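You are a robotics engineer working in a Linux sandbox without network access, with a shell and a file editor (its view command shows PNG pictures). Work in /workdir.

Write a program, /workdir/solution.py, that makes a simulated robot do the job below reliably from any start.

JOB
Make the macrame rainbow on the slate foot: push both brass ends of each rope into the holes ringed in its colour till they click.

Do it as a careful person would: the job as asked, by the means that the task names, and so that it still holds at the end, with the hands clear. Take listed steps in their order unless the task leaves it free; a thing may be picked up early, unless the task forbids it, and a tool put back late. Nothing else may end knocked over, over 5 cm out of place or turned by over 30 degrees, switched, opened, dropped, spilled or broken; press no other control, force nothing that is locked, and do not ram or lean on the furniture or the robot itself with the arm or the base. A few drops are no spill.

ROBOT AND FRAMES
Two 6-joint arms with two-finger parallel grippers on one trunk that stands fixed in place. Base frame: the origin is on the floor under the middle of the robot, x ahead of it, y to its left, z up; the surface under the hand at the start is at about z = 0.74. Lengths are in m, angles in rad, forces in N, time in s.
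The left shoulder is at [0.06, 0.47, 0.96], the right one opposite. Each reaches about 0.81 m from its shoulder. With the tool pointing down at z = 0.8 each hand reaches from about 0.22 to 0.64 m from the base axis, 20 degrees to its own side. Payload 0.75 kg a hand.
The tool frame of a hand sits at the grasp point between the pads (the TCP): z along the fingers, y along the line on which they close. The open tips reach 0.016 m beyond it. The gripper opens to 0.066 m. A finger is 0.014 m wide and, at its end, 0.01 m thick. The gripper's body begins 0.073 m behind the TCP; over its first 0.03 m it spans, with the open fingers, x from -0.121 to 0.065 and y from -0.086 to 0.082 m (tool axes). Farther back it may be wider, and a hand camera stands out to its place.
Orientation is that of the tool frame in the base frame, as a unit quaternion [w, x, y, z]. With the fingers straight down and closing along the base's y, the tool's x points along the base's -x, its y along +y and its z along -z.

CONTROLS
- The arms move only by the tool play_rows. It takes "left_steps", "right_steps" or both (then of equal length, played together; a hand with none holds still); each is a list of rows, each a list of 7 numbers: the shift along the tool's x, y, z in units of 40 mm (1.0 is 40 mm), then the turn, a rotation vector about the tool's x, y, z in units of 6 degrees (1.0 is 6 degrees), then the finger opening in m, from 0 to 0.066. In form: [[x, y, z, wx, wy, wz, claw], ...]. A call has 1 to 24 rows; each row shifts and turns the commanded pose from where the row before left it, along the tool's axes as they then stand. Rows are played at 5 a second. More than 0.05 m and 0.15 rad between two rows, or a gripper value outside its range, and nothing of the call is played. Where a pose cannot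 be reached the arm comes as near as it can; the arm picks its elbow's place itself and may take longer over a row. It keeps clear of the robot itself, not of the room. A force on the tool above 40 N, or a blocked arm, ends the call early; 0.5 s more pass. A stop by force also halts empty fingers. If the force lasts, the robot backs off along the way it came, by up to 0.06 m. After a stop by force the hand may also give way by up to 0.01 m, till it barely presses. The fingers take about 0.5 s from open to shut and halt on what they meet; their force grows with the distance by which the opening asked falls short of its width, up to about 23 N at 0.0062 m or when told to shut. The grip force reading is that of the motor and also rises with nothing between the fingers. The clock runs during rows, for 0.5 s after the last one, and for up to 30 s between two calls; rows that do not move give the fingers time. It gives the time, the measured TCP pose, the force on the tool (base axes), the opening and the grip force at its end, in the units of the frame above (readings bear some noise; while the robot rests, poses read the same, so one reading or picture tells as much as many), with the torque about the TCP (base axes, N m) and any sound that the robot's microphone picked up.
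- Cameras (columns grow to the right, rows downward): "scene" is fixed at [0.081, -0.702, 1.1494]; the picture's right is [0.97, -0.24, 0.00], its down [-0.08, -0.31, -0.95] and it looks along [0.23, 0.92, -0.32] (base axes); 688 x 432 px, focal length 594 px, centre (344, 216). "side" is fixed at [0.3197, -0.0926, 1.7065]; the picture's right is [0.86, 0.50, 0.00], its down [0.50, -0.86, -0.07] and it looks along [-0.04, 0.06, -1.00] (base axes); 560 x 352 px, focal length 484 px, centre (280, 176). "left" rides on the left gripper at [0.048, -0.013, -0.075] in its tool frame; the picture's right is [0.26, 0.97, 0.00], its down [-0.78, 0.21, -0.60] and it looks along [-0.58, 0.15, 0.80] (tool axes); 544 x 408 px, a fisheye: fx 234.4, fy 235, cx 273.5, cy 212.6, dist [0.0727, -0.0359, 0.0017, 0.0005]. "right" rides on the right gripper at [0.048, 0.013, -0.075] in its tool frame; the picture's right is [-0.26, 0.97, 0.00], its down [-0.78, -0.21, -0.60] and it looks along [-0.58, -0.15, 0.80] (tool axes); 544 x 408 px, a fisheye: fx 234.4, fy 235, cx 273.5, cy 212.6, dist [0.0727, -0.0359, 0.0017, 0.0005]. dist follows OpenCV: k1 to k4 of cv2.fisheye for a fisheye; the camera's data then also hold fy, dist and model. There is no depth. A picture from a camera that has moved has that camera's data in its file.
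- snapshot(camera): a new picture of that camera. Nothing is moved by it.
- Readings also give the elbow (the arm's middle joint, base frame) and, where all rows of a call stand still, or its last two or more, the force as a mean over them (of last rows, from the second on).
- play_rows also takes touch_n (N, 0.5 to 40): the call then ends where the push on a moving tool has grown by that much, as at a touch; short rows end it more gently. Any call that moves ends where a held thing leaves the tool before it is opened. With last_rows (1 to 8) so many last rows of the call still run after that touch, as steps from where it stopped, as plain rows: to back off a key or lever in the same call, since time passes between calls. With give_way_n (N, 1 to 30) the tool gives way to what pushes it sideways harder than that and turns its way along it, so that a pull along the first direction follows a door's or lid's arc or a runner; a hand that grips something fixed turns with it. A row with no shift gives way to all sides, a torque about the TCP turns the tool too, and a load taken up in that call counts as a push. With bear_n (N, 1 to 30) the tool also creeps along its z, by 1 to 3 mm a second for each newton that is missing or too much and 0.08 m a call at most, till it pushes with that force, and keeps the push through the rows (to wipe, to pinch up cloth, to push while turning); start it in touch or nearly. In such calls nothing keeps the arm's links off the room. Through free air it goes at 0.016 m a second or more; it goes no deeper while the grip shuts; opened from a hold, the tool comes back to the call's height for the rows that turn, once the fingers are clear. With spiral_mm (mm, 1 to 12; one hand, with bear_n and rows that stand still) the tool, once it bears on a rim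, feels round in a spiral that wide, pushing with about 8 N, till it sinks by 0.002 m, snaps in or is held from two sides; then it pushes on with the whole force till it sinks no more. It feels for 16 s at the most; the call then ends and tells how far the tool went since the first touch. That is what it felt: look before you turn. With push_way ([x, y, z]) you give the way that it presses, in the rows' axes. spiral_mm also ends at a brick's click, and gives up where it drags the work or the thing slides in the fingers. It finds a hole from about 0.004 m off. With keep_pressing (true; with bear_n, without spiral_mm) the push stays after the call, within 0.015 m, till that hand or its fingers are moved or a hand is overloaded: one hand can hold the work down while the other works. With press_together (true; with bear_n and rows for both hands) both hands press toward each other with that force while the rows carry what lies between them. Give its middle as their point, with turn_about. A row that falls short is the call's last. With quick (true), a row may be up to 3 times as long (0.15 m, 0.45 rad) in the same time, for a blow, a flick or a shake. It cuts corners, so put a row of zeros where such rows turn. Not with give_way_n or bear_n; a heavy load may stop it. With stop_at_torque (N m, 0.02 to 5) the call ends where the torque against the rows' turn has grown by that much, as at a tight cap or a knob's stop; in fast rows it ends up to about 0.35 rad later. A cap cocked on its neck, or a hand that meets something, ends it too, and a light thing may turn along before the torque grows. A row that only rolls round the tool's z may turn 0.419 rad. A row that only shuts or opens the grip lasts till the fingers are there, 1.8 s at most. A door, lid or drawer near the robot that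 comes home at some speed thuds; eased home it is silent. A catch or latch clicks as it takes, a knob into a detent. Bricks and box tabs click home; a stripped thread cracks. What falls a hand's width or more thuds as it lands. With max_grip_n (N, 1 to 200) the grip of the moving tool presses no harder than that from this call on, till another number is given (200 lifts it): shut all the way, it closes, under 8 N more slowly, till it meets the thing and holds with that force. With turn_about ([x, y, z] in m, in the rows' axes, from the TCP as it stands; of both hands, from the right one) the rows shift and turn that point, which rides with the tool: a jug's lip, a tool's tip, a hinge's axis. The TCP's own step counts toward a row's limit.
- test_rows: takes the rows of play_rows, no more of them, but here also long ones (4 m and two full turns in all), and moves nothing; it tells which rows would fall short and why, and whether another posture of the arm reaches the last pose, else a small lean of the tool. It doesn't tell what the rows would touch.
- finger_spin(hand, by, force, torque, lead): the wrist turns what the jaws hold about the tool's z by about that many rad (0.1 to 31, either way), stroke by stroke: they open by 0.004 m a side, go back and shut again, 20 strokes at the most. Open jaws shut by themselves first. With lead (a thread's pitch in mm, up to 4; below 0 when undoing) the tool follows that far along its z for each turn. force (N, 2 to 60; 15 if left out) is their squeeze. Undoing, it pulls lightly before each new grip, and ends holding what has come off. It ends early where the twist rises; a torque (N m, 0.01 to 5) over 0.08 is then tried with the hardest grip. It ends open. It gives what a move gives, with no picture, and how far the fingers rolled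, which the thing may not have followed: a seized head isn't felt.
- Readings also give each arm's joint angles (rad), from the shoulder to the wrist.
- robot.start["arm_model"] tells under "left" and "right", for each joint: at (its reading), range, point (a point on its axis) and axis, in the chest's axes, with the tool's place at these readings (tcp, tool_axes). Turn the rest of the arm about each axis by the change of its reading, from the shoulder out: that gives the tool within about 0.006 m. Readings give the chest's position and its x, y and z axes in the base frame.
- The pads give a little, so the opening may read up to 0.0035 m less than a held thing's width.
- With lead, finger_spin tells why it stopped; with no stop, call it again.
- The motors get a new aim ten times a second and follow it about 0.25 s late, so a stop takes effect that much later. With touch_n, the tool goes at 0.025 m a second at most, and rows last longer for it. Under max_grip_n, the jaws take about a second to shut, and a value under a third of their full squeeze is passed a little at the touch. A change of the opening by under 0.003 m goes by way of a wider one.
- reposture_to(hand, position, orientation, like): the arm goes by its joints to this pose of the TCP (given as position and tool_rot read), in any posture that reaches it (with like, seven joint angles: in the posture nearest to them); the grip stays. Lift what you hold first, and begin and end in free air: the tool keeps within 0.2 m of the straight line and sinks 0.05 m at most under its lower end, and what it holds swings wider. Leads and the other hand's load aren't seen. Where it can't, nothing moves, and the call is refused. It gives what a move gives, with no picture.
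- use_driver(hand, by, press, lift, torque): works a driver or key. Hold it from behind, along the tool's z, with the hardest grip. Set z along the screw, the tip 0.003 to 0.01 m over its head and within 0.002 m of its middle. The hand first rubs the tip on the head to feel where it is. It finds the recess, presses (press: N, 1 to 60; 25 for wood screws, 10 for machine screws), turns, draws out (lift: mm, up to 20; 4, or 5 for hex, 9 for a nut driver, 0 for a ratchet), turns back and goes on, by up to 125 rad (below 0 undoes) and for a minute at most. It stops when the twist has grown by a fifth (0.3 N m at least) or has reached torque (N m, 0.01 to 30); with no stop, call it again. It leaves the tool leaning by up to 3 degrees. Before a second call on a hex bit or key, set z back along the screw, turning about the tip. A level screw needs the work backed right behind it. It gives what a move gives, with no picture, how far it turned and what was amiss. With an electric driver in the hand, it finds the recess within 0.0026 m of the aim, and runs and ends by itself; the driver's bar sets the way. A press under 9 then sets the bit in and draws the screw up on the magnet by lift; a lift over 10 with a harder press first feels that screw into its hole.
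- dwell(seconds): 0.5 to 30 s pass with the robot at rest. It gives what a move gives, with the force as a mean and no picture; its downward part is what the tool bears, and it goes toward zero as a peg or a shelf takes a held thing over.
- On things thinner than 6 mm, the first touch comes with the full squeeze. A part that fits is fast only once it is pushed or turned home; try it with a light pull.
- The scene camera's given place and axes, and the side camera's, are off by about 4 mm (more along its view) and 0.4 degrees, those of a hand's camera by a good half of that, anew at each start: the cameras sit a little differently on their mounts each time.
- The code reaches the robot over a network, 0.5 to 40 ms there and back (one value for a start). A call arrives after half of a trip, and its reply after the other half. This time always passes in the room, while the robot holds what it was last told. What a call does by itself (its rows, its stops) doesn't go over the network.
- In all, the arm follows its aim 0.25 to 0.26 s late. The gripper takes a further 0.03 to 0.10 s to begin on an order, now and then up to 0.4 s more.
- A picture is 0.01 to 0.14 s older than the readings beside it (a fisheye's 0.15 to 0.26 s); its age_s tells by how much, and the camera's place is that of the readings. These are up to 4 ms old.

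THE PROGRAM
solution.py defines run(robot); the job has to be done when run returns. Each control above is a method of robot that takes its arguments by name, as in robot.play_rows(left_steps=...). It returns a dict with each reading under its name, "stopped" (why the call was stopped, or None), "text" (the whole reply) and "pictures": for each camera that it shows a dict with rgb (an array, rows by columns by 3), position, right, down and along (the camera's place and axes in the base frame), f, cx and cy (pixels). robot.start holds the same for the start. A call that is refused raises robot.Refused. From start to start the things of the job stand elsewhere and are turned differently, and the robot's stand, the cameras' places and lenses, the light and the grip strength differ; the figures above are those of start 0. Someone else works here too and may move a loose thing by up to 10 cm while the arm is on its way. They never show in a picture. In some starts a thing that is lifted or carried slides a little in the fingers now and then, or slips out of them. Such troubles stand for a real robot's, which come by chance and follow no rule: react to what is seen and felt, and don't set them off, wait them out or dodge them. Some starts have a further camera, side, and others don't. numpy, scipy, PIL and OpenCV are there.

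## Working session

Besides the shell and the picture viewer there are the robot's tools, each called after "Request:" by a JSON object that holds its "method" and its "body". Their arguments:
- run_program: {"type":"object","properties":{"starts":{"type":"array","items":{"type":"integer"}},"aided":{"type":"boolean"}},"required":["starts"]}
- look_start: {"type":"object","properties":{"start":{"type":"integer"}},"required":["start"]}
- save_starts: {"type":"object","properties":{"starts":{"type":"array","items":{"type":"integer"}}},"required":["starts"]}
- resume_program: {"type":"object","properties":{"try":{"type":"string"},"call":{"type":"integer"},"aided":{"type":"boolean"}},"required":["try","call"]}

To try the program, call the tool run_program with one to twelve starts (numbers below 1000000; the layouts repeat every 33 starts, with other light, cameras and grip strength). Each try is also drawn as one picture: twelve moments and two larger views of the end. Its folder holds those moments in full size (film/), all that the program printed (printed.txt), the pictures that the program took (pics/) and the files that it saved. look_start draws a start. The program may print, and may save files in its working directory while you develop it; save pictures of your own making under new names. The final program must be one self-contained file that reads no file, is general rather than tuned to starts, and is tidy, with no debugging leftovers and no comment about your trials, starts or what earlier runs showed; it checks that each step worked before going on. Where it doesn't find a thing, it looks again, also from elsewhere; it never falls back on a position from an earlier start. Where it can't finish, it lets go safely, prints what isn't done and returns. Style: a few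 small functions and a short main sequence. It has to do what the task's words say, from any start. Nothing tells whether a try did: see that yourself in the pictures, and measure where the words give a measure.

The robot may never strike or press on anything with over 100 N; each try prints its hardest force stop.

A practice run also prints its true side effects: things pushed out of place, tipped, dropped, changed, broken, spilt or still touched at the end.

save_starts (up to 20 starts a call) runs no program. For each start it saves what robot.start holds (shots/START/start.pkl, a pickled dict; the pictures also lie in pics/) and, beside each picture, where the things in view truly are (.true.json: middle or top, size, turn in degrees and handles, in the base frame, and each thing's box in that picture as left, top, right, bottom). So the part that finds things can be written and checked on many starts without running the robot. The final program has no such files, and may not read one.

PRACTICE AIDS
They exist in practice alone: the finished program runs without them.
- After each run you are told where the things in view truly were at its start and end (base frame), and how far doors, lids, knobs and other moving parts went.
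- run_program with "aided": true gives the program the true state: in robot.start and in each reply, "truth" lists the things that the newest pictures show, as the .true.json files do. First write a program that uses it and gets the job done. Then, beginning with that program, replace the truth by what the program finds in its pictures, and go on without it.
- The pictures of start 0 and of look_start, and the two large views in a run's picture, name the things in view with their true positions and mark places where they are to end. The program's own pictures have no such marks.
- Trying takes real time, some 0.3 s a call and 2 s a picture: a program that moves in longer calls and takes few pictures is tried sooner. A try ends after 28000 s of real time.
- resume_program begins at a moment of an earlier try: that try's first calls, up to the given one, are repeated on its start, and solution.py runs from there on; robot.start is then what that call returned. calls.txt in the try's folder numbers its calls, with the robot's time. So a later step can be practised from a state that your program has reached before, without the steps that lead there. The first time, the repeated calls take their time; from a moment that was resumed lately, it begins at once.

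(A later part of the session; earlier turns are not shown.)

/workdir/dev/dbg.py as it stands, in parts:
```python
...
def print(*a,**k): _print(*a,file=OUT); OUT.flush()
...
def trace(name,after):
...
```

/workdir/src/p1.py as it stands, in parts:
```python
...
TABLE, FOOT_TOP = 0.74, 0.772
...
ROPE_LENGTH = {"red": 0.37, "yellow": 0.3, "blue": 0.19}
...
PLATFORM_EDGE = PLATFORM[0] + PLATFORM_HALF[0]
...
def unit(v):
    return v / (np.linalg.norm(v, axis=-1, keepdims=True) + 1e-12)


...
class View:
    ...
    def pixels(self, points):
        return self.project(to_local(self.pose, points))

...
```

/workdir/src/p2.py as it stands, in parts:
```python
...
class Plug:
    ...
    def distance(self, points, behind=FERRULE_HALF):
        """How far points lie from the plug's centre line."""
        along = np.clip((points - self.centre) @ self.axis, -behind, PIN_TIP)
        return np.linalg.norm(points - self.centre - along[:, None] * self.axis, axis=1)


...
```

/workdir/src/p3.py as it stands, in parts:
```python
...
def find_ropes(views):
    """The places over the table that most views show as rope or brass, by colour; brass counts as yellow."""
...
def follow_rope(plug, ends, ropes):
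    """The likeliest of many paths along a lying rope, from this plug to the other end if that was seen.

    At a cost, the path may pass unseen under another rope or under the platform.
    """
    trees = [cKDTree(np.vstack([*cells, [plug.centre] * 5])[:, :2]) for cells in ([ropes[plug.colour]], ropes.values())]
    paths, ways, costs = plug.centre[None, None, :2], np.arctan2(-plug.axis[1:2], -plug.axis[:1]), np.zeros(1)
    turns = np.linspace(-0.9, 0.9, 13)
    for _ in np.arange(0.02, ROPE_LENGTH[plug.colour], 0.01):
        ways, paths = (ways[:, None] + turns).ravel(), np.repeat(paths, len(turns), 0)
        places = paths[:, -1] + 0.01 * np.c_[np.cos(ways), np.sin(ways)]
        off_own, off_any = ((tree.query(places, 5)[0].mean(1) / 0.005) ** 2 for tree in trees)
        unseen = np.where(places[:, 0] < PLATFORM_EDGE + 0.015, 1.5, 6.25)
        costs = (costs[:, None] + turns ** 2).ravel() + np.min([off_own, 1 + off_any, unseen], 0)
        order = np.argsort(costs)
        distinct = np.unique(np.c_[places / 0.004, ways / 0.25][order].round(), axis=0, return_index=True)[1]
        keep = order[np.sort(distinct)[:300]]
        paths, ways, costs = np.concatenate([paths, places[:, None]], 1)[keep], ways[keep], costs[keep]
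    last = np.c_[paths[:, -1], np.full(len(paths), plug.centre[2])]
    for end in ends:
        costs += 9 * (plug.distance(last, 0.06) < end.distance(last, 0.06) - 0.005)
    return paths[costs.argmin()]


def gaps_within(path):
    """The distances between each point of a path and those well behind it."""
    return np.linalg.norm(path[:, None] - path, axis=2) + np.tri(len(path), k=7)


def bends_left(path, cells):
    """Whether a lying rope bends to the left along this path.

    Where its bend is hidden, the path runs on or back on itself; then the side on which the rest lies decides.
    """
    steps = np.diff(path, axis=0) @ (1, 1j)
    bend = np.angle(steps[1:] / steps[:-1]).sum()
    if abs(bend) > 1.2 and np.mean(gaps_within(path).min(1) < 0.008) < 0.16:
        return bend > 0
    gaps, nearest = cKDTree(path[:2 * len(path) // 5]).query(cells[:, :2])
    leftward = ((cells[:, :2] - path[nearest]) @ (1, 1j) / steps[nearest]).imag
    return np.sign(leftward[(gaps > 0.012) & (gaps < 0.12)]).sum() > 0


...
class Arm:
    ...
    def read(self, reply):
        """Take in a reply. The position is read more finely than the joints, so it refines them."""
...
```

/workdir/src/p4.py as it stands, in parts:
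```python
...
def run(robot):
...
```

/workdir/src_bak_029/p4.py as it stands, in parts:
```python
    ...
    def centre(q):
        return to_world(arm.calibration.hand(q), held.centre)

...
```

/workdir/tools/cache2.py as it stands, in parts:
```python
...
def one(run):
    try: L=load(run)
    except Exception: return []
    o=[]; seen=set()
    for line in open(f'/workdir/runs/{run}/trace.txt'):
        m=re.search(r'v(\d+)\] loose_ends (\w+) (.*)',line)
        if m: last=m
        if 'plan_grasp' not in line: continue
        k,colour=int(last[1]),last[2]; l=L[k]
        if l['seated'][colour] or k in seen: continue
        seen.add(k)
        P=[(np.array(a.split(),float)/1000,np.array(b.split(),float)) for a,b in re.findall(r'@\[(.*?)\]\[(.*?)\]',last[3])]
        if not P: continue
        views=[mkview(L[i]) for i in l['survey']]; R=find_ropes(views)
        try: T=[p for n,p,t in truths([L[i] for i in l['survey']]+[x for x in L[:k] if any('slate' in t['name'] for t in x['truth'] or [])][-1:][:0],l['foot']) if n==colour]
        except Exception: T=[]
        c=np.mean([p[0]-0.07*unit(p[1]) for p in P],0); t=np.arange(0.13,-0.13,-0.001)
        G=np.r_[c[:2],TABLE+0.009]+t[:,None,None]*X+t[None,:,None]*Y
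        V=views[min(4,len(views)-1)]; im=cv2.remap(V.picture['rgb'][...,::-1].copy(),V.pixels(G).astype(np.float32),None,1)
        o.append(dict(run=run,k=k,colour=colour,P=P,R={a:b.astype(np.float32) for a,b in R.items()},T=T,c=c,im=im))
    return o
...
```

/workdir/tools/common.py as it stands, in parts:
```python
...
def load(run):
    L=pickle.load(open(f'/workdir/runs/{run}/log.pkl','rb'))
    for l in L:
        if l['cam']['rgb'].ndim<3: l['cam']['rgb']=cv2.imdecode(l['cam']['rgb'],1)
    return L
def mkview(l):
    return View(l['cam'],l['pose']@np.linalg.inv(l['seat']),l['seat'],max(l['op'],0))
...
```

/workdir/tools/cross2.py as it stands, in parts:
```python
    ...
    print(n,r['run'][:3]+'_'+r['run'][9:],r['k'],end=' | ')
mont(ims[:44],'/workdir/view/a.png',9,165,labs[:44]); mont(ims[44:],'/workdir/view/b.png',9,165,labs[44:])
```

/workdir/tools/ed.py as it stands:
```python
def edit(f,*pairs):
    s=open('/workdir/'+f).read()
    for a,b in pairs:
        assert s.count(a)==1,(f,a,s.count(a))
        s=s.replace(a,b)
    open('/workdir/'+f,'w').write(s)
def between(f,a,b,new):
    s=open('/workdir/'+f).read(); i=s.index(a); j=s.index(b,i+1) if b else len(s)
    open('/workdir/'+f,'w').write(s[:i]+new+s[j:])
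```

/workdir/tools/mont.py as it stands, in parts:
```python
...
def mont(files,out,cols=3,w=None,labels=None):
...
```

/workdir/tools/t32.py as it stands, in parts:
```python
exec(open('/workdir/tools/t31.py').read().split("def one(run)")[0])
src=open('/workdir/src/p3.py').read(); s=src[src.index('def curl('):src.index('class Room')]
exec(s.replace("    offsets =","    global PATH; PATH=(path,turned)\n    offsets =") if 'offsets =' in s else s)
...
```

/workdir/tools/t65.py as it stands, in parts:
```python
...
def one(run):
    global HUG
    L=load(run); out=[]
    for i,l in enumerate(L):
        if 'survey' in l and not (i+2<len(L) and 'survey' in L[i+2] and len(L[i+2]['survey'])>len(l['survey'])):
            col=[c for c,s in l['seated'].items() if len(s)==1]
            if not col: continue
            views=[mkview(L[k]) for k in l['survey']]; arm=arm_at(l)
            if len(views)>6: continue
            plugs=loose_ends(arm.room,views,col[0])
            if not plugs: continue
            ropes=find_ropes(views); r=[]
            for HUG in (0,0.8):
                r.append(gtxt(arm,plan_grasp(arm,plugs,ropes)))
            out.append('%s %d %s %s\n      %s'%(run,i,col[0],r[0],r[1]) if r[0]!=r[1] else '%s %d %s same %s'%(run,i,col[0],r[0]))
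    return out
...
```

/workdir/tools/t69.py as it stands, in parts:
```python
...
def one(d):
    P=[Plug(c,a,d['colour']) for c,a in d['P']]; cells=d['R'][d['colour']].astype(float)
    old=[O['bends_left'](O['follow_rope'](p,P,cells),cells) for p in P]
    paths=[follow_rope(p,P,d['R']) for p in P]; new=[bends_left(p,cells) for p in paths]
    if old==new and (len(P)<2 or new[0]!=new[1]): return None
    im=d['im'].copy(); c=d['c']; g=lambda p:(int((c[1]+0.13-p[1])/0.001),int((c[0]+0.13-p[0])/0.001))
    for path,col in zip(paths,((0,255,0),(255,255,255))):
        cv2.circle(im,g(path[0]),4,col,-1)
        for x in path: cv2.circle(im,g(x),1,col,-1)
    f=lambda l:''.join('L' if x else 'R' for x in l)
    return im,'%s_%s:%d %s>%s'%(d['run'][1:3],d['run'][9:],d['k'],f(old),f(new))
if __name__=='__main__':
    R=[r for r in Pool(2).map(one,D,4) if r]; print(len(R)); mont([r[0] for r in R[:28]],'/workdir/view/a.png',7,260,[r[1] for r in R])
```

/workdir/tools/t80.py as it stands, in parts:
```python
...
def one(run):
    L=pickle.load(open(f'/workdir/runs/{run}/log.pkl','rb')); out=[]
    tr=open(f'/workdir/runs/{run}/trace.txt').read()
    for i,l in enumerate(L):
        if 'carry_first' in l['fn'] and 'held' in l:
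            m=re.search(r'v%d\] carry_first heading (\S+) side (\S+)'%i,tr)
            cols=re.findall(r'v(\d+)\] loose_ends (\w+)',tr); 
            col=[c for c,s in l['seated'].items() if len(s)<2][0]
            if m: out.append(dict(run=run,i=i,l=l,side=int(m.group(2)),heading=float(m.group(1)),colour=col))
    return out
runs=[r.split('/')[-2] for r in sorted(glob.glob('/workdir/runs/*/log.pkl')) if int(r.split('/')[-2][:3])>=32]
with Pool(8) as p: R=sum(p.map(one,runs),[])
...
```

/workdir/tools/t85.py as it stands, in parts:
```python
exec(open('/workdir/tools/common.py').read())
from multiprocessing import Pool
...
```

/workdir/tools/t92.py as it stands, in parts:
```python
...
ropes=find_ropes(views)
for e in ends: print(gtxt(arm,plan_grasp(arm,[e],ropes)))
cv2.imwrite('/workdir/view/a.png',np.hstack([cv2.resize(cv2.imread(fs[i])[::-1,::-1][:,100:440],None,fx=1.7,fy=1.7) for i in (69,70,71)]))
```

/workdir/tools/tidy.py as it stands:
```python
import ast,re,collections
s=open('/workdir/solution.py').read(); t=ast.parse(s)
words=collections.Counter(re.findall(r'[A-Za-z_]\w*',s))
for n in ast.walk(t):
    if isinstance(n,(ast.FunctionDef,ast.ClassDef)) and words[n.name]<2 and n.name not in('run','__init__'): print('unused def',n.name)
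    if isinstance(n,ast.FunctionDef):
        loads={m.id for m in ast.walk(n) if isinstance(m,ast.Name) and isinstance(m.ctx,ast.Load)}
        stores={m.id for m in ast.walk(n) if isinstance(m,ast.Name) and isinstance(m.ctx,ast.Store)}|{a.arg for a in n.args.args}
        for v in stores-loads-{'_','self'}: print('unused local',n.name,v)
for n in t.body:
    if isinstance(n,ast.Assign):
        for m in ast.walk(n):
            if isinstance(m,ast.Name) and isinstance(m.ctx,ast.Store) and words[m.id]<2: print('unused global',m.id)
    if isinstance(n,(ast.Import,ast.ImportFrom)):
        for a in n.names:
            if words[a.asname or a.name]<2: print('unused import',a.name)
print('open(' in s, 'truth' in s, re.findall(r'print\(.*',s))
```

```bash
cd /workdir && cat > tools/t93.py <<'E'
exec(open('/workdir/tools/common.py').read())
import re
from multiprocessing import Pool
cv2.setNumThreads(1)
def ortho(V,c):
    t=np.arange(0.13,-0.13,-0.001); G=np.r_[c[:2],TABLE+0.009]+t[:,None,None]*X+t[None,:,None]*Y
    return cv2.remap(V.picture['rgb'][...,::-1].copy(),V.pixels(G).astype(np.float32),None,1)
def one(run):
    try: L=pickle.load(open(f'/workdir/runs/{run}/log.pkl','rb'))
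    except Exception: return []
    o=[]; seen=set(); last=None
    for line in open(f'/workdir/runs/{run}/trace.txt'):
        m=re.search(r'v(\d+)\] loose_ends (\w+) (.*)',line)
        if m: last=m
        if 'plan_grasp' not in line or not last: continue
        k,colour=int(last[1]),last[2]; l=L[k]
        if l['seated'][colour] or k in seen: continue
        seen.add(k)
        P=[Plug(np.array(a.split(),float)/1000,np.array(b.split(),float),colour) for a,b in re.findall(r'@\[(.*?)\]\[(.*?)\]',last[3])]
        if not P: continue
        for i in l['survey']:
            if L[i]['cam']['rgb'].ndim<3: L[i]['cam']['rgb']=cv2.imdecode(L[i]['cam']['rgb'],1)
        views=[mkview(L[i]) for i in l['survey']]
        c=np.mean([p.centre-0.08*p.axis for p in P],0)
        o.append(dict(name='%s_%s:%d'%(run[1:3],run[9:],k),colour=colour,ends=[(p.centre,p.axis) for p in P],ropes=find_ropes(views),c=c,im=ortho(views[min(4,len(views)-1)],c)))
    return o
if __name__=='__main__':
    runs=[f.split('/')[-2] for f in sorted(glob.glob('/workdir/runs/*/log.pkl')) if f.split('/')[-2][:3] in '034 035 036 054 057 058 059 060 061 062 063 064 066 072']
    def safe(r):
        try: return one(r)
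        except Exception as e: print(r,repr(e)); return []
    R=sum(Pool(2).map(safe,runs,1),[]); print(len(R))
    pickle.dump(R,open('/tmp/shapes.pkl','wb'))
E
time OMP_NUM_THREADS=1 OPENBLAS_NUM_THREADS=1 python tools/t93.py
```

```text
718
real	2m44.770s
user	5m18.093s
sys	0m4.145s
```

```bash
cd /workdir && cmp solution.py final_073.py && cat src/p?.py | cmp - solution.py && ls -la /tmp/shapes.pkl && grep -n "ROPE_LENGTH" src/p1.py
```

```text
-rw-r--r-- 1 agent agent 212179530 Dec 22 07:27 /tmp/shapes.pkl
22:ROPE_LENGTH = {"red": 0.37, "yellow": 0.3, "blue": 0.19}
```

```bash
cd /workdir && cat > tools/t94.py <<'E'
exec(open('/workdir/tools/common.py').read())
from multiprocessing import Pool
R=pickle.load(open('/tmp/shapes.pkl','rb'))
def trace(plug, ends, trees, stiff, floor):
    paths, ways, costs = plug.centre[None, None, :2], np.arctan2(-plug.axis[1:2], -plug.axis[:1]), np.zeros(1)
    turns = np.linspace(-0.9, 0.9, 13)
    for _ in np.arange(0.02, ROPE_LENGTH[plug.colour], 0.01):
        ways, paths = (ways[:, None] + turns).ravel(), np.repeat(paths, len(turns), 0)
        places = paths[:, -1] + 0.01 * np.c_[np.cos(ways), np.sin(ways)]
        off_own, off_any = ((np.maximum(tree.query(places, 5)[0].mean(1),floor) / 0.005) ** 2 for tree in trees)
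        unseen = np.where(places[:, 0] < PLATFORM_EDGE + 0.015, 1.5, 6.25)
        costs = (costs[:, None] + stiff*turns ** 2).ravel() + np.min([off_own, 1 + off_any, unseen], 0)
        order = np.argsort(costs)
        key=(np.c_[places / 0.004, ways / 0.25][order].round())@(1e6,1e3,1)
        distinct = np.unique(key, return_index=True)[1]
        keep = order[np.sort(distinct)[:300]]
        paths, ways, costs = np.concatenate([paths, places[:, None]], 1)[keep], ways[keep], costs[keep]
    last = np.c_[paths[:, -1], np.full(len(paths), plug.centre[2])]
    for end in ends:
        costs += 9 * (plug.distance(last, 0.06) < end.distance(last, 0.06) - 0.005)
    return paths[costs.argmin()],costs.min()
VAR=[(1,0),(2,0),(3,0),(1,0.0035),(2,0.0035)]
def one(n):
    r=R[n]; ends=[Plug(c,a,r['colour']) for c,a in r['ends']]; ropes=r['ropes']; out=[]
    for plug in ends:
        trees = [cKDTree(np.vstack([*cells, [plug.centre] * 5])[:, :2]) for cells in ([ropes[plug.colour]], ropes.values())]
        o=[]
        for v in VAR:
            p,c=trace(plug,ends,trees,*v)
            try: b=bool(bends_left(p,ropes[plug.colour]))
            except Exception: b=None
            o.append((p,c,b))
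        out.append(o)
    return out
if __name__=='__main__':
    idx=[n for n,r in enumerate(R) if r['colour']!='blue' or n%4==0]
    t=time.time(); one(0); print(time.time()-t,len(idx),flush=True)
    O=dict(zip(idx,Pool(2).map(one,idx,8))); pickle.dump(O,open('/tmp/shapes_out.pkl','wb'))
    for k,v in enumerate(VAR):
        two=[n for n in O if len(O[n])==2]
        print(v,'inconsistent',sum(O[n][0][k][2]==O[n][1][k][2] for n in two),'of',len(two),'changed',sum(any(e[k][2]!=e[0][2] for e in O[n]) for n in O))
E
time OMP_NUM_THREADS=1 OPENBLAS_NUM_THREADS=1 timeout 500 python tools/t94.py
```

```text
1.4101316928863525 582
(1, 0) inconsistent 15 of 419 changed 0
(2, 0) inconsistent 14 of 419 changed 6
(3, 0) inconsistent 16 of 419 changed 7
(1, 0.0035) inconsistent 15 of 419 changed 8
(2, 0.0035) inconsistent 16 of 419 changed 10
real	5m15.324s
user	10m22.522s
sys	0m1.136s
```

```bash
cd /workdir && cat > tools/t95.py <<'E'
exec(open('/workdir/tools/common.py').read())
R=pickle.load(open('/tmp/shapes.pkl','rb')); O=pickle.load(open('/tmp/shapes_out.pkl','rb'))
ims=[];labs=[]
for n,o in O.items():
    r=R[n]; c=r['c']
    changed=any(e[k][2]!=e[0][2] for e in o for k in range(5)); inc=len(o)==2 and o[0][0][2]==o[1][0][2]
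    if not (changed or inc): continue
    im=r['im'].copy(); g=lambda p:(int((c[1]+0.13-p[1])/0.001),int((c[0]+0.13-p[0])/0.001))
    for e,col in zip(o,((0,255,0),(255,255,255))):
        cv2.circle(im,g(e[0][0][0]),4,col,-1)
        for x in e[0][0]: cv2.circle(im,g(x),1,col,-1)
    s=' '.join(''.join('L' if e[k][2] else 'R' for e in o) for k in range(5))
    cv2.putText(im,s,(3,250),0,0.5,(255,255,255),1)
    cv2.putText(im,' '.join('%.1f'%e[0][1] for e in o),(3,232),0,0.5,(255,255,255),1)
    ims.append(im); labs.append('%d %s %s'%(n,r['name'],r['colour'][0]))
print(len(ims)); mont(ims,'/workdir/view/a.png',7,260,labs)
E
python tools/t95.py
```

```text
27
```

View /workdir/view/a.png

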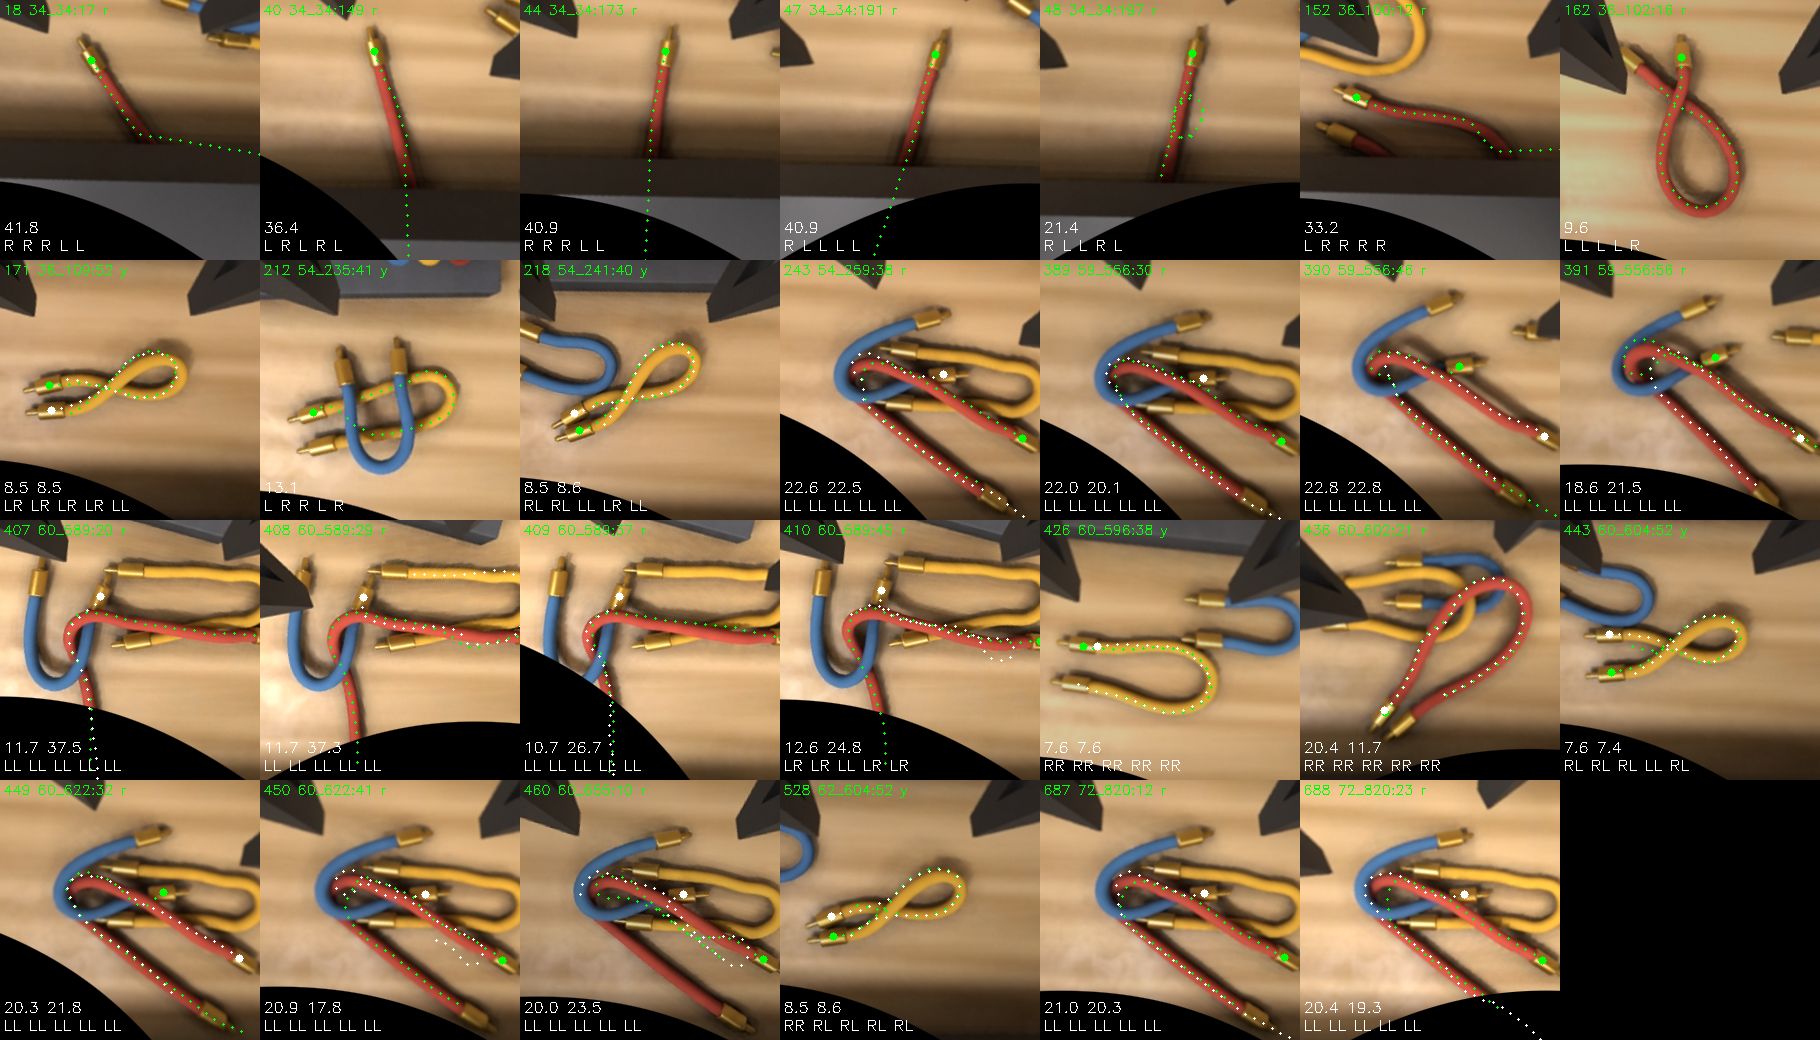

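```bash
cd /workdir && cat > tools/t96.py <<'E'
exec(open('/workdir/tools/common.py').read())
R=pickle.load(open('/tmp/shapes.pkl','rb')); O=pickle.load(open('/tmp/shapes_out.pkl','rb'))
def crosses(p):
    z=p@(1,1j); a,b=z[:-1],z[1:]
    s=lambda u,v,w:np.sign(((w-u)/(v-u)).imag)
    A,B,C,D=a[:,None],b[:,None],a[None],b[None]
    return np.any((s(A,B,C)!=s(A,B,D))&(s(C,D,A)!=s(C,D,B))&~np.tri(len(a),k=5,dtype=bool))
rows=[];ncross=[]
for n,o in O.items():
    for j,e in enumerate(o):
        for k in range(5):
            p=e[k][0]
            if crosses(p):
                if k==0: ncross.append(n)
                continue
            if k and not crosses(e[0][0]): continue
            G=gaps_within(p); i1,i2=np.unravel_index(G.argmin(),G.shape)
            if G.min()<0.019 and i1>=2 and i2<=len(p)-3 and e[k][1]<16: rows.append((G.min(),n,j,k,i1,i2))
rows.sort(); print(len(rows),len(set(ncross))); pickle.dump(sorted(set(ncross)|{r[1] for r in rows}),open('/tmp/shapes_idx.pkl','wb'))
ims=[];labs=[]
for gap,n,j,k,i1,i2 in rows[:45]:
    r=R[n]; c=r['c']; im=r['im'].copy(); g=lambda p:(int((c[1]+0.13-p[1])/0.001),int((c[0]+0.13-p[0])/0.001))
    p=O[n][j][k][0]
    for x in p: cv2.circle(im,g(x),1,(0,255,0),-1)
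    for x in p[[i1,i2]]: cv2.circle(im,g(x),2,(255,0,0),-1)
    ims.append(im[25:235,25:235].copy()); labs.append('%d v%d gap %.1f'%(n,k,1000*gap))
mont(ims,'/workdir/view/a.png',9,210,labs)
E
python tools/t96.py
```

```text
1 92
```

View /workdir/view/a.png

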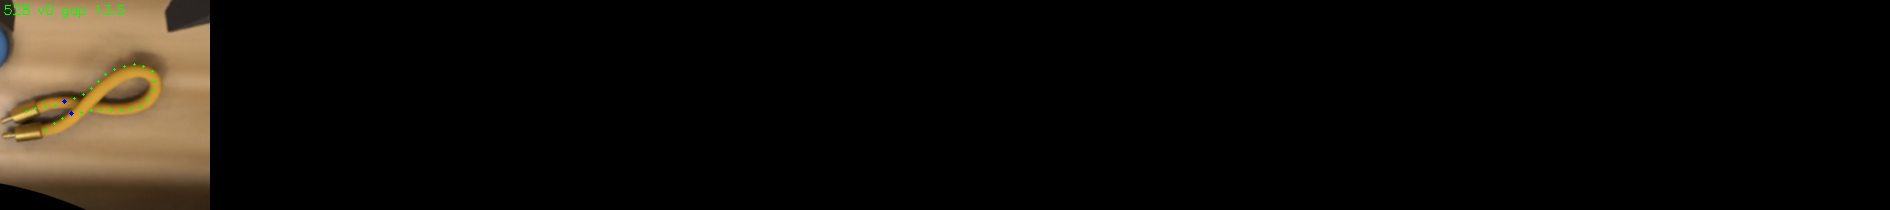

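```bash
cd /workdir && sed -i 's/G.min()<0.019 and i1>=2 and i2<=len(p)-3 and e\[k\]\[1\]<16/G.min()<0.028 and (i1>=2 and i2<=len(p)-3 or k) and e[k][1]<20/' tools/t96.py && python tools/t96.py
```

```text
8 92
```

View /workdir/view/a.png

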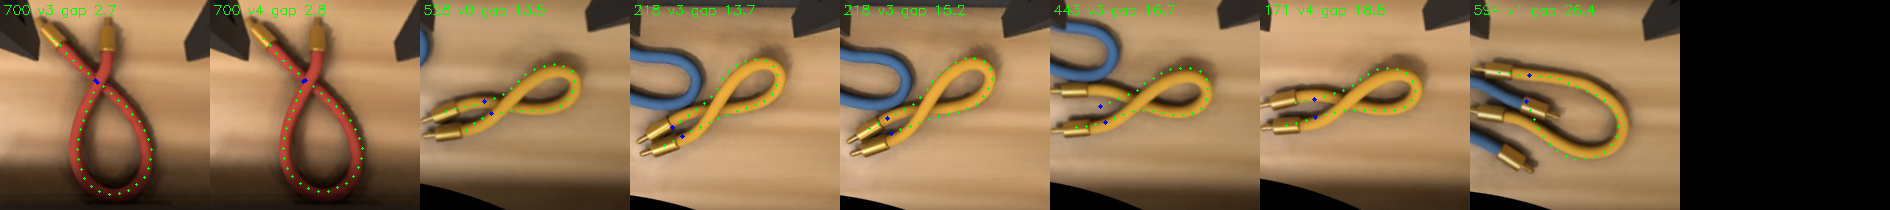

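```bash
cd /workdir && cat > tools/t97.py <<'E'
exec(open('/workdir/tools/common.py').read())
from multiprocessing import Pool
R=pickle.load(open('/tmp/shapes.pkl','rb')); idx=pickle.load(open('/tmp/shapes_idx.pkl','rb'))
near=[n for n,r in enumerate(R) if len(r['ends'])==2 and 0.012<np.linalg.norm(r['ends'][0][0]-r['ends'][1][0])<0.03]
idx=sorted(set(idx)|set(near))
def trace(plug, ends, trees, k, scale):
    paths, ways, costs = plug.centre[None, None, :2], np.arctan2(-plug.axis[1:2], -plug.axis[:1]), np.zeros(1); w0=ways[0]
    turns = np.linspace(-0.9, 0.9, 13)
    for _ in np.arange(0.02, ROPE_LENGTH[plug.colour], 0.01):
        ways, paths = (ways[:, None] + turns).ravel(), np.repeat(paths, len(turns), 0)
        places = paths[:, -1] + 0.01 * np.c_[np.cos(ways), np.sin(ways)]
        off_own, off_any = ((tree.query(places, k)[0].mean(1) / scale) ** 2 for tree in trees)
        unseen = np.where(places[:, 0] < PLATFORM_EDGE + 0.015, 1.5, 6.25)
        costs = (costs[:, None] + turns ** 2).ravel() + np.min([off_own, 1 + off_any, unseen], 0)
        order = np.argsort(costs)
        key=(np.c_[places / 0.004, ways / 0.25][order].round())@(1e6,1e3,1)
        keep = order[np.sort(np.unique(key, return_index=True)[1])[:300]]
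        paths, ways, costs = np.concatenate([paths, places[:, None]], 1)[keep], ways[keep], costs[keep]
    last = np.c_[paths[:, -1], np.full(len(paths), plug.centre[2])]
    for end in ends:
        costs += 9 * (plug.distance(last, 0.06) < end.distance(last, 0.06) - 0.005)
    return paths,costs,ways-w0
VAR=[(5,0.005),(20,0.006)]
def one(n):
    r=R[n]; ends=[Plug(c,a,r['colour']) for c,a in r['ends']]; ropes=r['ropes']; out=[]
    for plug in ends:
        trees = [cKDTree(np.vstack([*cells, [plug.centre] * 5])[:, :2]) for cells in ([ropes[plug.colour]], ropes.values())]
        out.append([trace(plug,ends,trees,*v) for v in VAR])
    return out
if __name__=='__main__':
    print(len(idx),len(near),flush=True)
    O=dict(zip(idx,Pool(2).map(one,idx,4))); pickle.dump(O,open('/tmp/shapes_beam.pkl','wb'))
E
time OMP_NUM_THREADS=1 OPENBLAS_NUM_THREADS=1 timeout 200 python tools/t97.py
cat > tools/t98.py <<'E'
exec(open('/workdir/tools/common.py').read())
R=pickle.load(open('/tmp/shapes.pkl','rb')); O=pickle.load(open('/tmp/shapes_beam.pkl','rb'))
ims=[];labs=[]
for n,o in O.items():
    r=R[n]; txt=[]; show=False
    for k in range(2):
        t=''
        for e in o:
            P,C,W=e[k]; l,rr=(np.min(C[m],initial=99) for m in (W>0,W<0)); m=rr-l
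            t+='%+.1f '%np.clip(m,-9,9); show|=abs(m)<1.6 and min(l,rr)<18
        txt.append(t)
    if not show: continue
    c=r['c']; im=r['im'].copy(); g=lambda p:(int((c[1]+0.13-p[1])/0.001),int((c[0]+0.13-p[0])/0.001))
    for e,col in zip(o,((0,255,0),(255,255,255))):
        p=e[0][0][e[0][1].argmin()]; cv2.circle(im,g(p[0]),4,col,-1)
        for x in p: cv2.circle(im,g(x),1,col,-1)
    im=im[15:245,15:245].copy()
    for k,t in enumerate(txt): cv2.putText(im,t,(3,205+18*k),0,0.55,(255,255,0),2)
    ims.append(im); labs.append('%d %s'%(n,r['name']))
print(len(ims)); mont(ims[:48],'/workdir/view/a.png',8,230,labs[:48])
E
python tools/t98.py
```

```text
109 25
49
real	0m47.252s
user	1m30.505s
sys	0m0.444s
```

View /workdir/view/a.png

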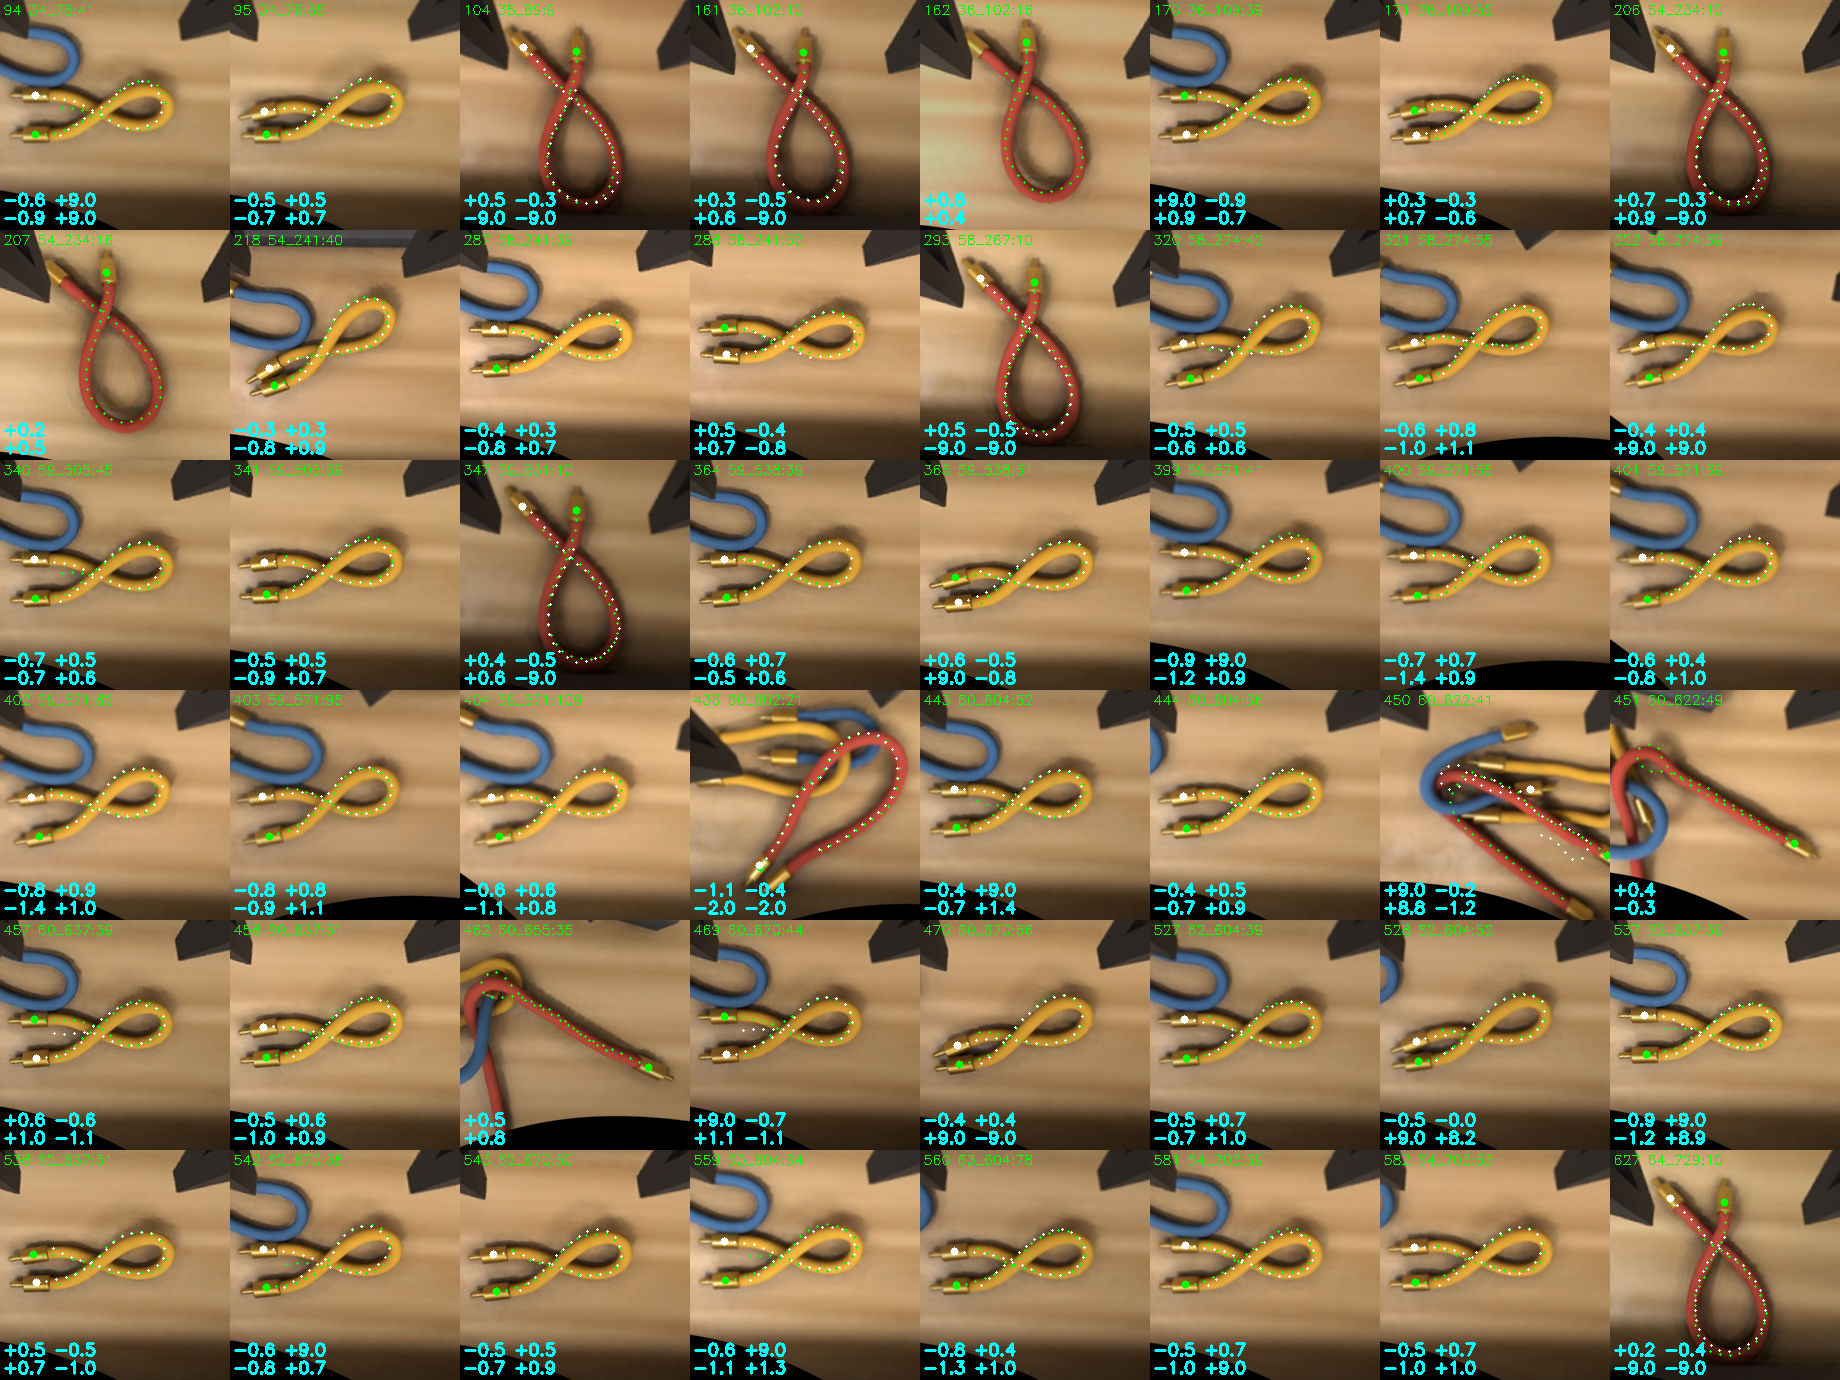

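```bash
cd /workdir && cat > /tmp/e.py <<'E'
exec(open('/workdir/tools/ed.py').read())
edit('src/p3.py',
('''    At a cost, the path may pass unseen under another rope or under the platform.
''','''    At a cost, the path may pass unseen under another rope or under the platform.
    A crossing looks much like two legs that touch, which a stiff rope's seldom do, so a path gains by crossing.
'''),
('''        distinct = np.unique(np.c_[places / 0.004, ways / 0.25][order].round(), axis=0, return_index=True)[1]
        keep = order[np.sort(distinct)[:300]]
''','''        states = np.c_[places / 0.004, ways / 0.25].round() @ (1e6, 1e3, 1)
        keep = order[np.sort(np.unique(states[order], return_index=True)[1])[:900]]
'''),
('''    return paths[costs.argmin()]
''','''    return paths[np.argmin(costs - [0.8 * (0 < retraced(path) < ONE_CROSSING) for path in paths])]
'''),
('''def bends_left(path, cells):
''','''def retraced(path):
    """The share of a path that lies on another part of it."""
    return np.mean(gaps_within(path).min(1) < 0.008)


def bends_left(path, cells):
'''),
('''np.mean(gaps_within(path).min(1) < 0.008) < 0.16:''','''retraced(path) < ONE_CROSSING:'''))
E
python /tmp/e.py; sed -n 1,30p src/p3.py; sed -n 12,40p src/p1.py
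```

```text
# ---------------------------------------------------------------- keeping clear

def box_points(low, high):
    return grid(*(np.linspace(a, b, int((b - a) / 0.016) + 2) for a, b in zip(low, high)))


# The gripper's rail, camera, bracket and wrist motor, in the tool frame.
HAND_BODY = np.vstack([box_points(*box) for box in (
    ((-0.038, -0.08, -0.108), (0.028, 0.08, -0.073)), ((0.042, 0.002, -0.1), (0.065, 0.024, -0.08)),
    ((-0.121, -0.025, -0.135), (-0.06, 0.025, -0.09)), ((-0.04, -0.04, -0.23), (0.04, 0.04, -0.13)))])
# The card leans back on a stand. Its frame lies in the centre of the printed arches, with x level and backwards.
CARD_SLOPE, CARD_NORMAL = np.array([0.483, 0, 0.876]), np.array([-0.876, 0, 0.483])
CARD_BULK, CARD_HALF = np.array([0.0235, 0, 0.0205]), np.array([0.049, 0.1, 0.0635])
SIGHT_LINE = unit(np.array([-0.12, -0.12, 1]))


def box_distance(points, half):
    beyond = abs(points) - half
    return np.linalg.norm(np.maximum(beyond, 0), axis=1) + np.minimum(beyond.max(1), 0)


def hand_points(opening):
    return np.vstack([finger_points(opening, -1), finger_points(opening, 1), HAND_BODY])


def find_card(views):
    """The pose of the card, found by its print of three arches over a dark bar; or None."""
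    angles = np.linspace(0, np.pi, 9)[:, None]
import cv2
import numpy as np
from scipy.sparse.csgraph import connected_components
from scipy.spatial import cKDTree
from scipy.spatial.transform import Rotation

# The work. The foot's frame lies in the middle of its top, with y along the row of holes.
TABLE, FOOT_TOP = 0.74, 0.772
FOOT_HALF = np.array([0.0375, 0.13, 0.016])
HOLE_OFFSET = {"red": 0.092, "yellow": 0.064, "blue": 0.036}
ROPE_LENGTH = {"red": 0.37, "yellow": 0.3, "blue": 0.19}
RING_RADIUS = 0.012
# A plug is placed by the middle of its ferrule and the direction of its pin.
FERRULE_RADIUS, FERRULE_HALF, PIN_RADIUS, PIN_TIP = 0.0075, 0.013, 0.003, 0.027

# The right arm.
SHOULDER = np.array([0.06, -0.47, 0.96])
UPPER_ARM, FOREARM, HAND, ELBOW_BEND = 0.30594, 0.3, 0.1997, 0.1974
JOINT_LOW = np.array([-3.054, -1.815, 0.035, -3.054, -1.833, -3.054])
JOINT_HIGH = np.array([3.054, 1.222, 3.107, 3.054, 2.199, 3.054])
FINGER_TIP, WIDE_OPEN = 0.0165, 0.066
FINGER_COLOUR = np.array([47.3, 42.6, 38.8])
PLATFORM, PLATFORM_HALF = np.array([-0.1, 0, 0.807]), np.array([0.275, 0.8, 0.043])  # the arms stand on it
PLATFORM_EDGE = PLATFORM[0] + PLATFORM_HALF[0]
X, Y, Z = np.eye(3)


# ---------------------------------------------------------------- geometry
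```

```bash
cd /workdir && cat > /tmp/e.py <<'E'
exec(open('/workdir/tools/ed.py').read())
edit('src/p3.py',
('''SIGHT_LINE = unit(np.array([-0.12, -0.12, 1]))
''','''SIGHT_LINE = unit(np.array([-0.12, -0.12, 1]))
ONE_CROSSING = 0.16  # a path that lies on itself over a greater share runs back along itself
'''))
E
python /tmp/e.py
cat > tools/t99.py <<'E'
exec(open('/workdir/tools/common.py').read())
from multiprocessing import Pool
R=pickle.load(open('/tmp/shapes.pkl','rb')); O=pickle.load(open('/tmp/shapes_out.pkl','rb'))
first=pickle.load(open('/tmp/shapes_beam.pkl','rb')).keys()
idx=[n for n in O if n in first or n%3==0 or (len(O[n])==1 and n%3==1)]
def one(n):
    r=R[n]; ends=[Plug(c,a,r['colour']) for c,a in r['ends']]
    return [(p,bool(bends_left(p,r['ropes'][r['colour']]))) for p in (follow_rope(e,ends,r['ropes']) for e in ends)]
if __name__=='__main__':
    t=time.time(); one(0); print(time.time()-t,len(idx),flush=True)
    N=dict(zip(idx,Pool(2).map(one,idx,4))); ims=[];labs=[]
    for n,o in N.items():
        r=R[n]; c=r['c']; old=[e[0][2] for e in O[n]]; new=[e[1] for e in o]
        if old==new and not(len(new)==2 and new[0]==new[1]): continue
        im=r['im'].copy(); g=lambda p:(int((c[1]+0.13-p[1])/0.001),int((c[0]+0.13-p[0])/0.001))
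        for e,col in zip(o,((0,255,0),(255,255,255))):
            cv2.circle(im,g(e[0][0]),4,col,-1)
            for x in e[0]: cv2.circle(im,g(x),1,col,-1)
        cv2.putText(im,' > '.join(''.join('L' if b else 'R' for b in s) for s in (old,new)),(3,250),0,0.6,(255,255,0),2)
        ims.append(im); labs.append('%d %s'%(n,r['name']))
    print(len(ims)); mont(ims,'/workdir/view/b.png',7,260,labs)
E
time OMP_NUM_THREADS=1 OPENBLAS_NUM_THREADS=1 timeout 300 python tools/t99.py; timeout 150 python tools/t91.py
```

```text
0.9798276424407959 318
11
Rt -3.3 0.03 | L 3.4 0.07 | 
Rt -3.3 0.07 | L 3.6 0.07 | 
Rt -3.5 0.07 | L 3.6 0.07 | 
Rt -3.3 0.07 | L 3.3 0.07 | 
Rt -3.4 0.07 | L 3.6 0.07 | 
Rt -3.3 0.07 | L 3.4 0.07 | 
Rt -3.3 0.07 | L 3.3 0.07 | 
Rt -3.6 0.07 | L 3.8 0.07 | 
Rt -3.4 0.07 | L 3.6 0.03 | 
Rt -3.3 0.07 | 
L 3.7 0.14 | 
Rt -3.5 0.03 | L 3.3 0.07 | 
Rt -3.5 0.03 | L 3.6 0.07 | 
Rt -3.5 0.07 | L 3.3 0.03 | 
Rt -3.6 0.07 | L 3.6 0.03 | 
Rt -3.3 0.07 | L 3.6 0.07 | 
Rt -3.3 0.03 | L 3.4 0.07 | 
Rt -3.3 0.07 | L 3.5 0.03 | 
Rt -3.5 0.07 | L 3.8 0.03 | 
Rt -3.2 0.03 | L 3.6 0.03 | 
Rt -3.6 0.07 | L 3.6 0.07 | 
Rt -3.3 0.07 | L 3.4 0.07 | 
Rt -3.4 0.03 | 
Rt -3.4 0.07 | L 3.6 0.07 | 
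real	1m55.543s
user	3m45.302s
sys	0m1.566s
```

View /workdir/view/b.png

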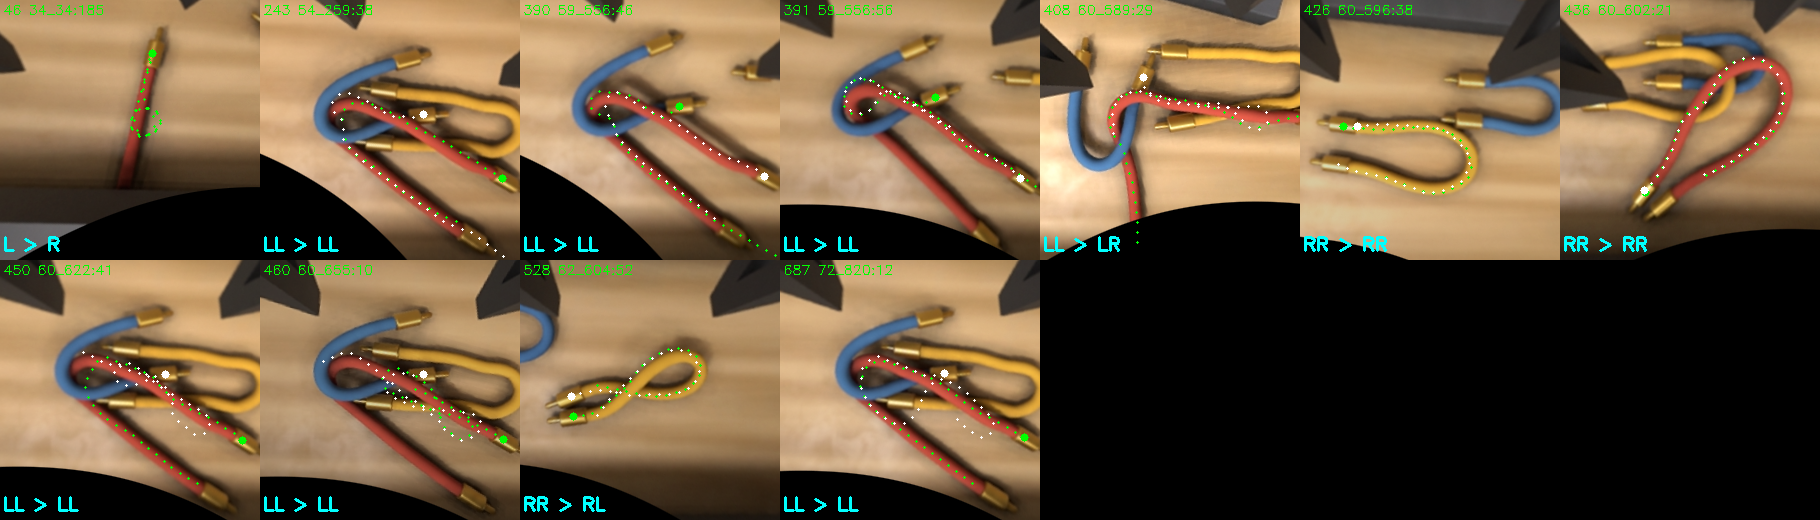

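```bash
cd /workdir && cat > /tmp/e.py <<'E'
exec(open('/workdir/tools/ed.py').read())
edit('src/p3.py',
('''ONE_CROSSING = 0.16  # a path that lies on itself over a greater share runs back along itself
''',''),
('''0 < retraced(path) < ONE_CROSSING) for''','''0 < retraced(path) < 0.1) for'''),
('''retraced(path) < ONE_CROSSING:''','''retraced(path) < 0.16:'''),
('''    A crossing looks much like two legs that touch, which a stiff rope's seldom do, so a path gains by crossing.
''','''    Legs that cross look much like legs that touch, but are far more common, so a path that crosses itself is favoured.
'''))
E
python /tmp/e.py; cat src/p?.py > solution.py; awk 'length>120' solution.py; python tools/tidy.py; diff final_073.py solution.py; timeout 150 python tools/t91.py | sort | cut -c1-40 | awk '{print $1,$5}' | uniq -c
```

```text
False False ['print(f"{job[0]} rope: {trouble}")', 'print(f"Not done: {2 - len(sides)} end(s) of the {colour} rope are not plugged in.")', 'print(f"Not done: an end of the {colour} rope stands in its hole but has not clicked.")']
654a655
>     Legs that cross look much like legs that touch, but are far more common, so a path that crosses itself is favoured.
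666,667c667,668
<         distinct = np.unique(np.c_[places / 0.004, ways / 0.25][order].round(), axis=0, return_index=True)[1]
<         keep = order[np.sort(distinct)[:300]]
---
>         states = np.c_[places / 0.004, ways / 0.25].round() @ (1e6, 1e3, 1)
>         keep = order[np.sort(np.unique(states[order], return_index=True)[1])[:900]]
672c673
<     return paths[costs.argmin()]
---
>     return paths[np.argmin(costs - [0.8 * (0 < retraced(path) < 0.1) for path in paths])]
679a681,685
> def retraced(path):
>     """The share of a path that lies on another part of it."""
>     return np.mean(gaps_within(path).min(1) < 0.008)
> 
> 
687c693
<     if abs(bend) > 1.2 and np.mean(gaps_within(path).min(1) < 0.008) < 0.16:
---
>     if abs(bend) > 1.2 and retraced(path) < 0.16:
      3 Rt L
      1 Rt 
      7 Rt L
      1 Rt 
     11 Rt L
      1 Rt 
```

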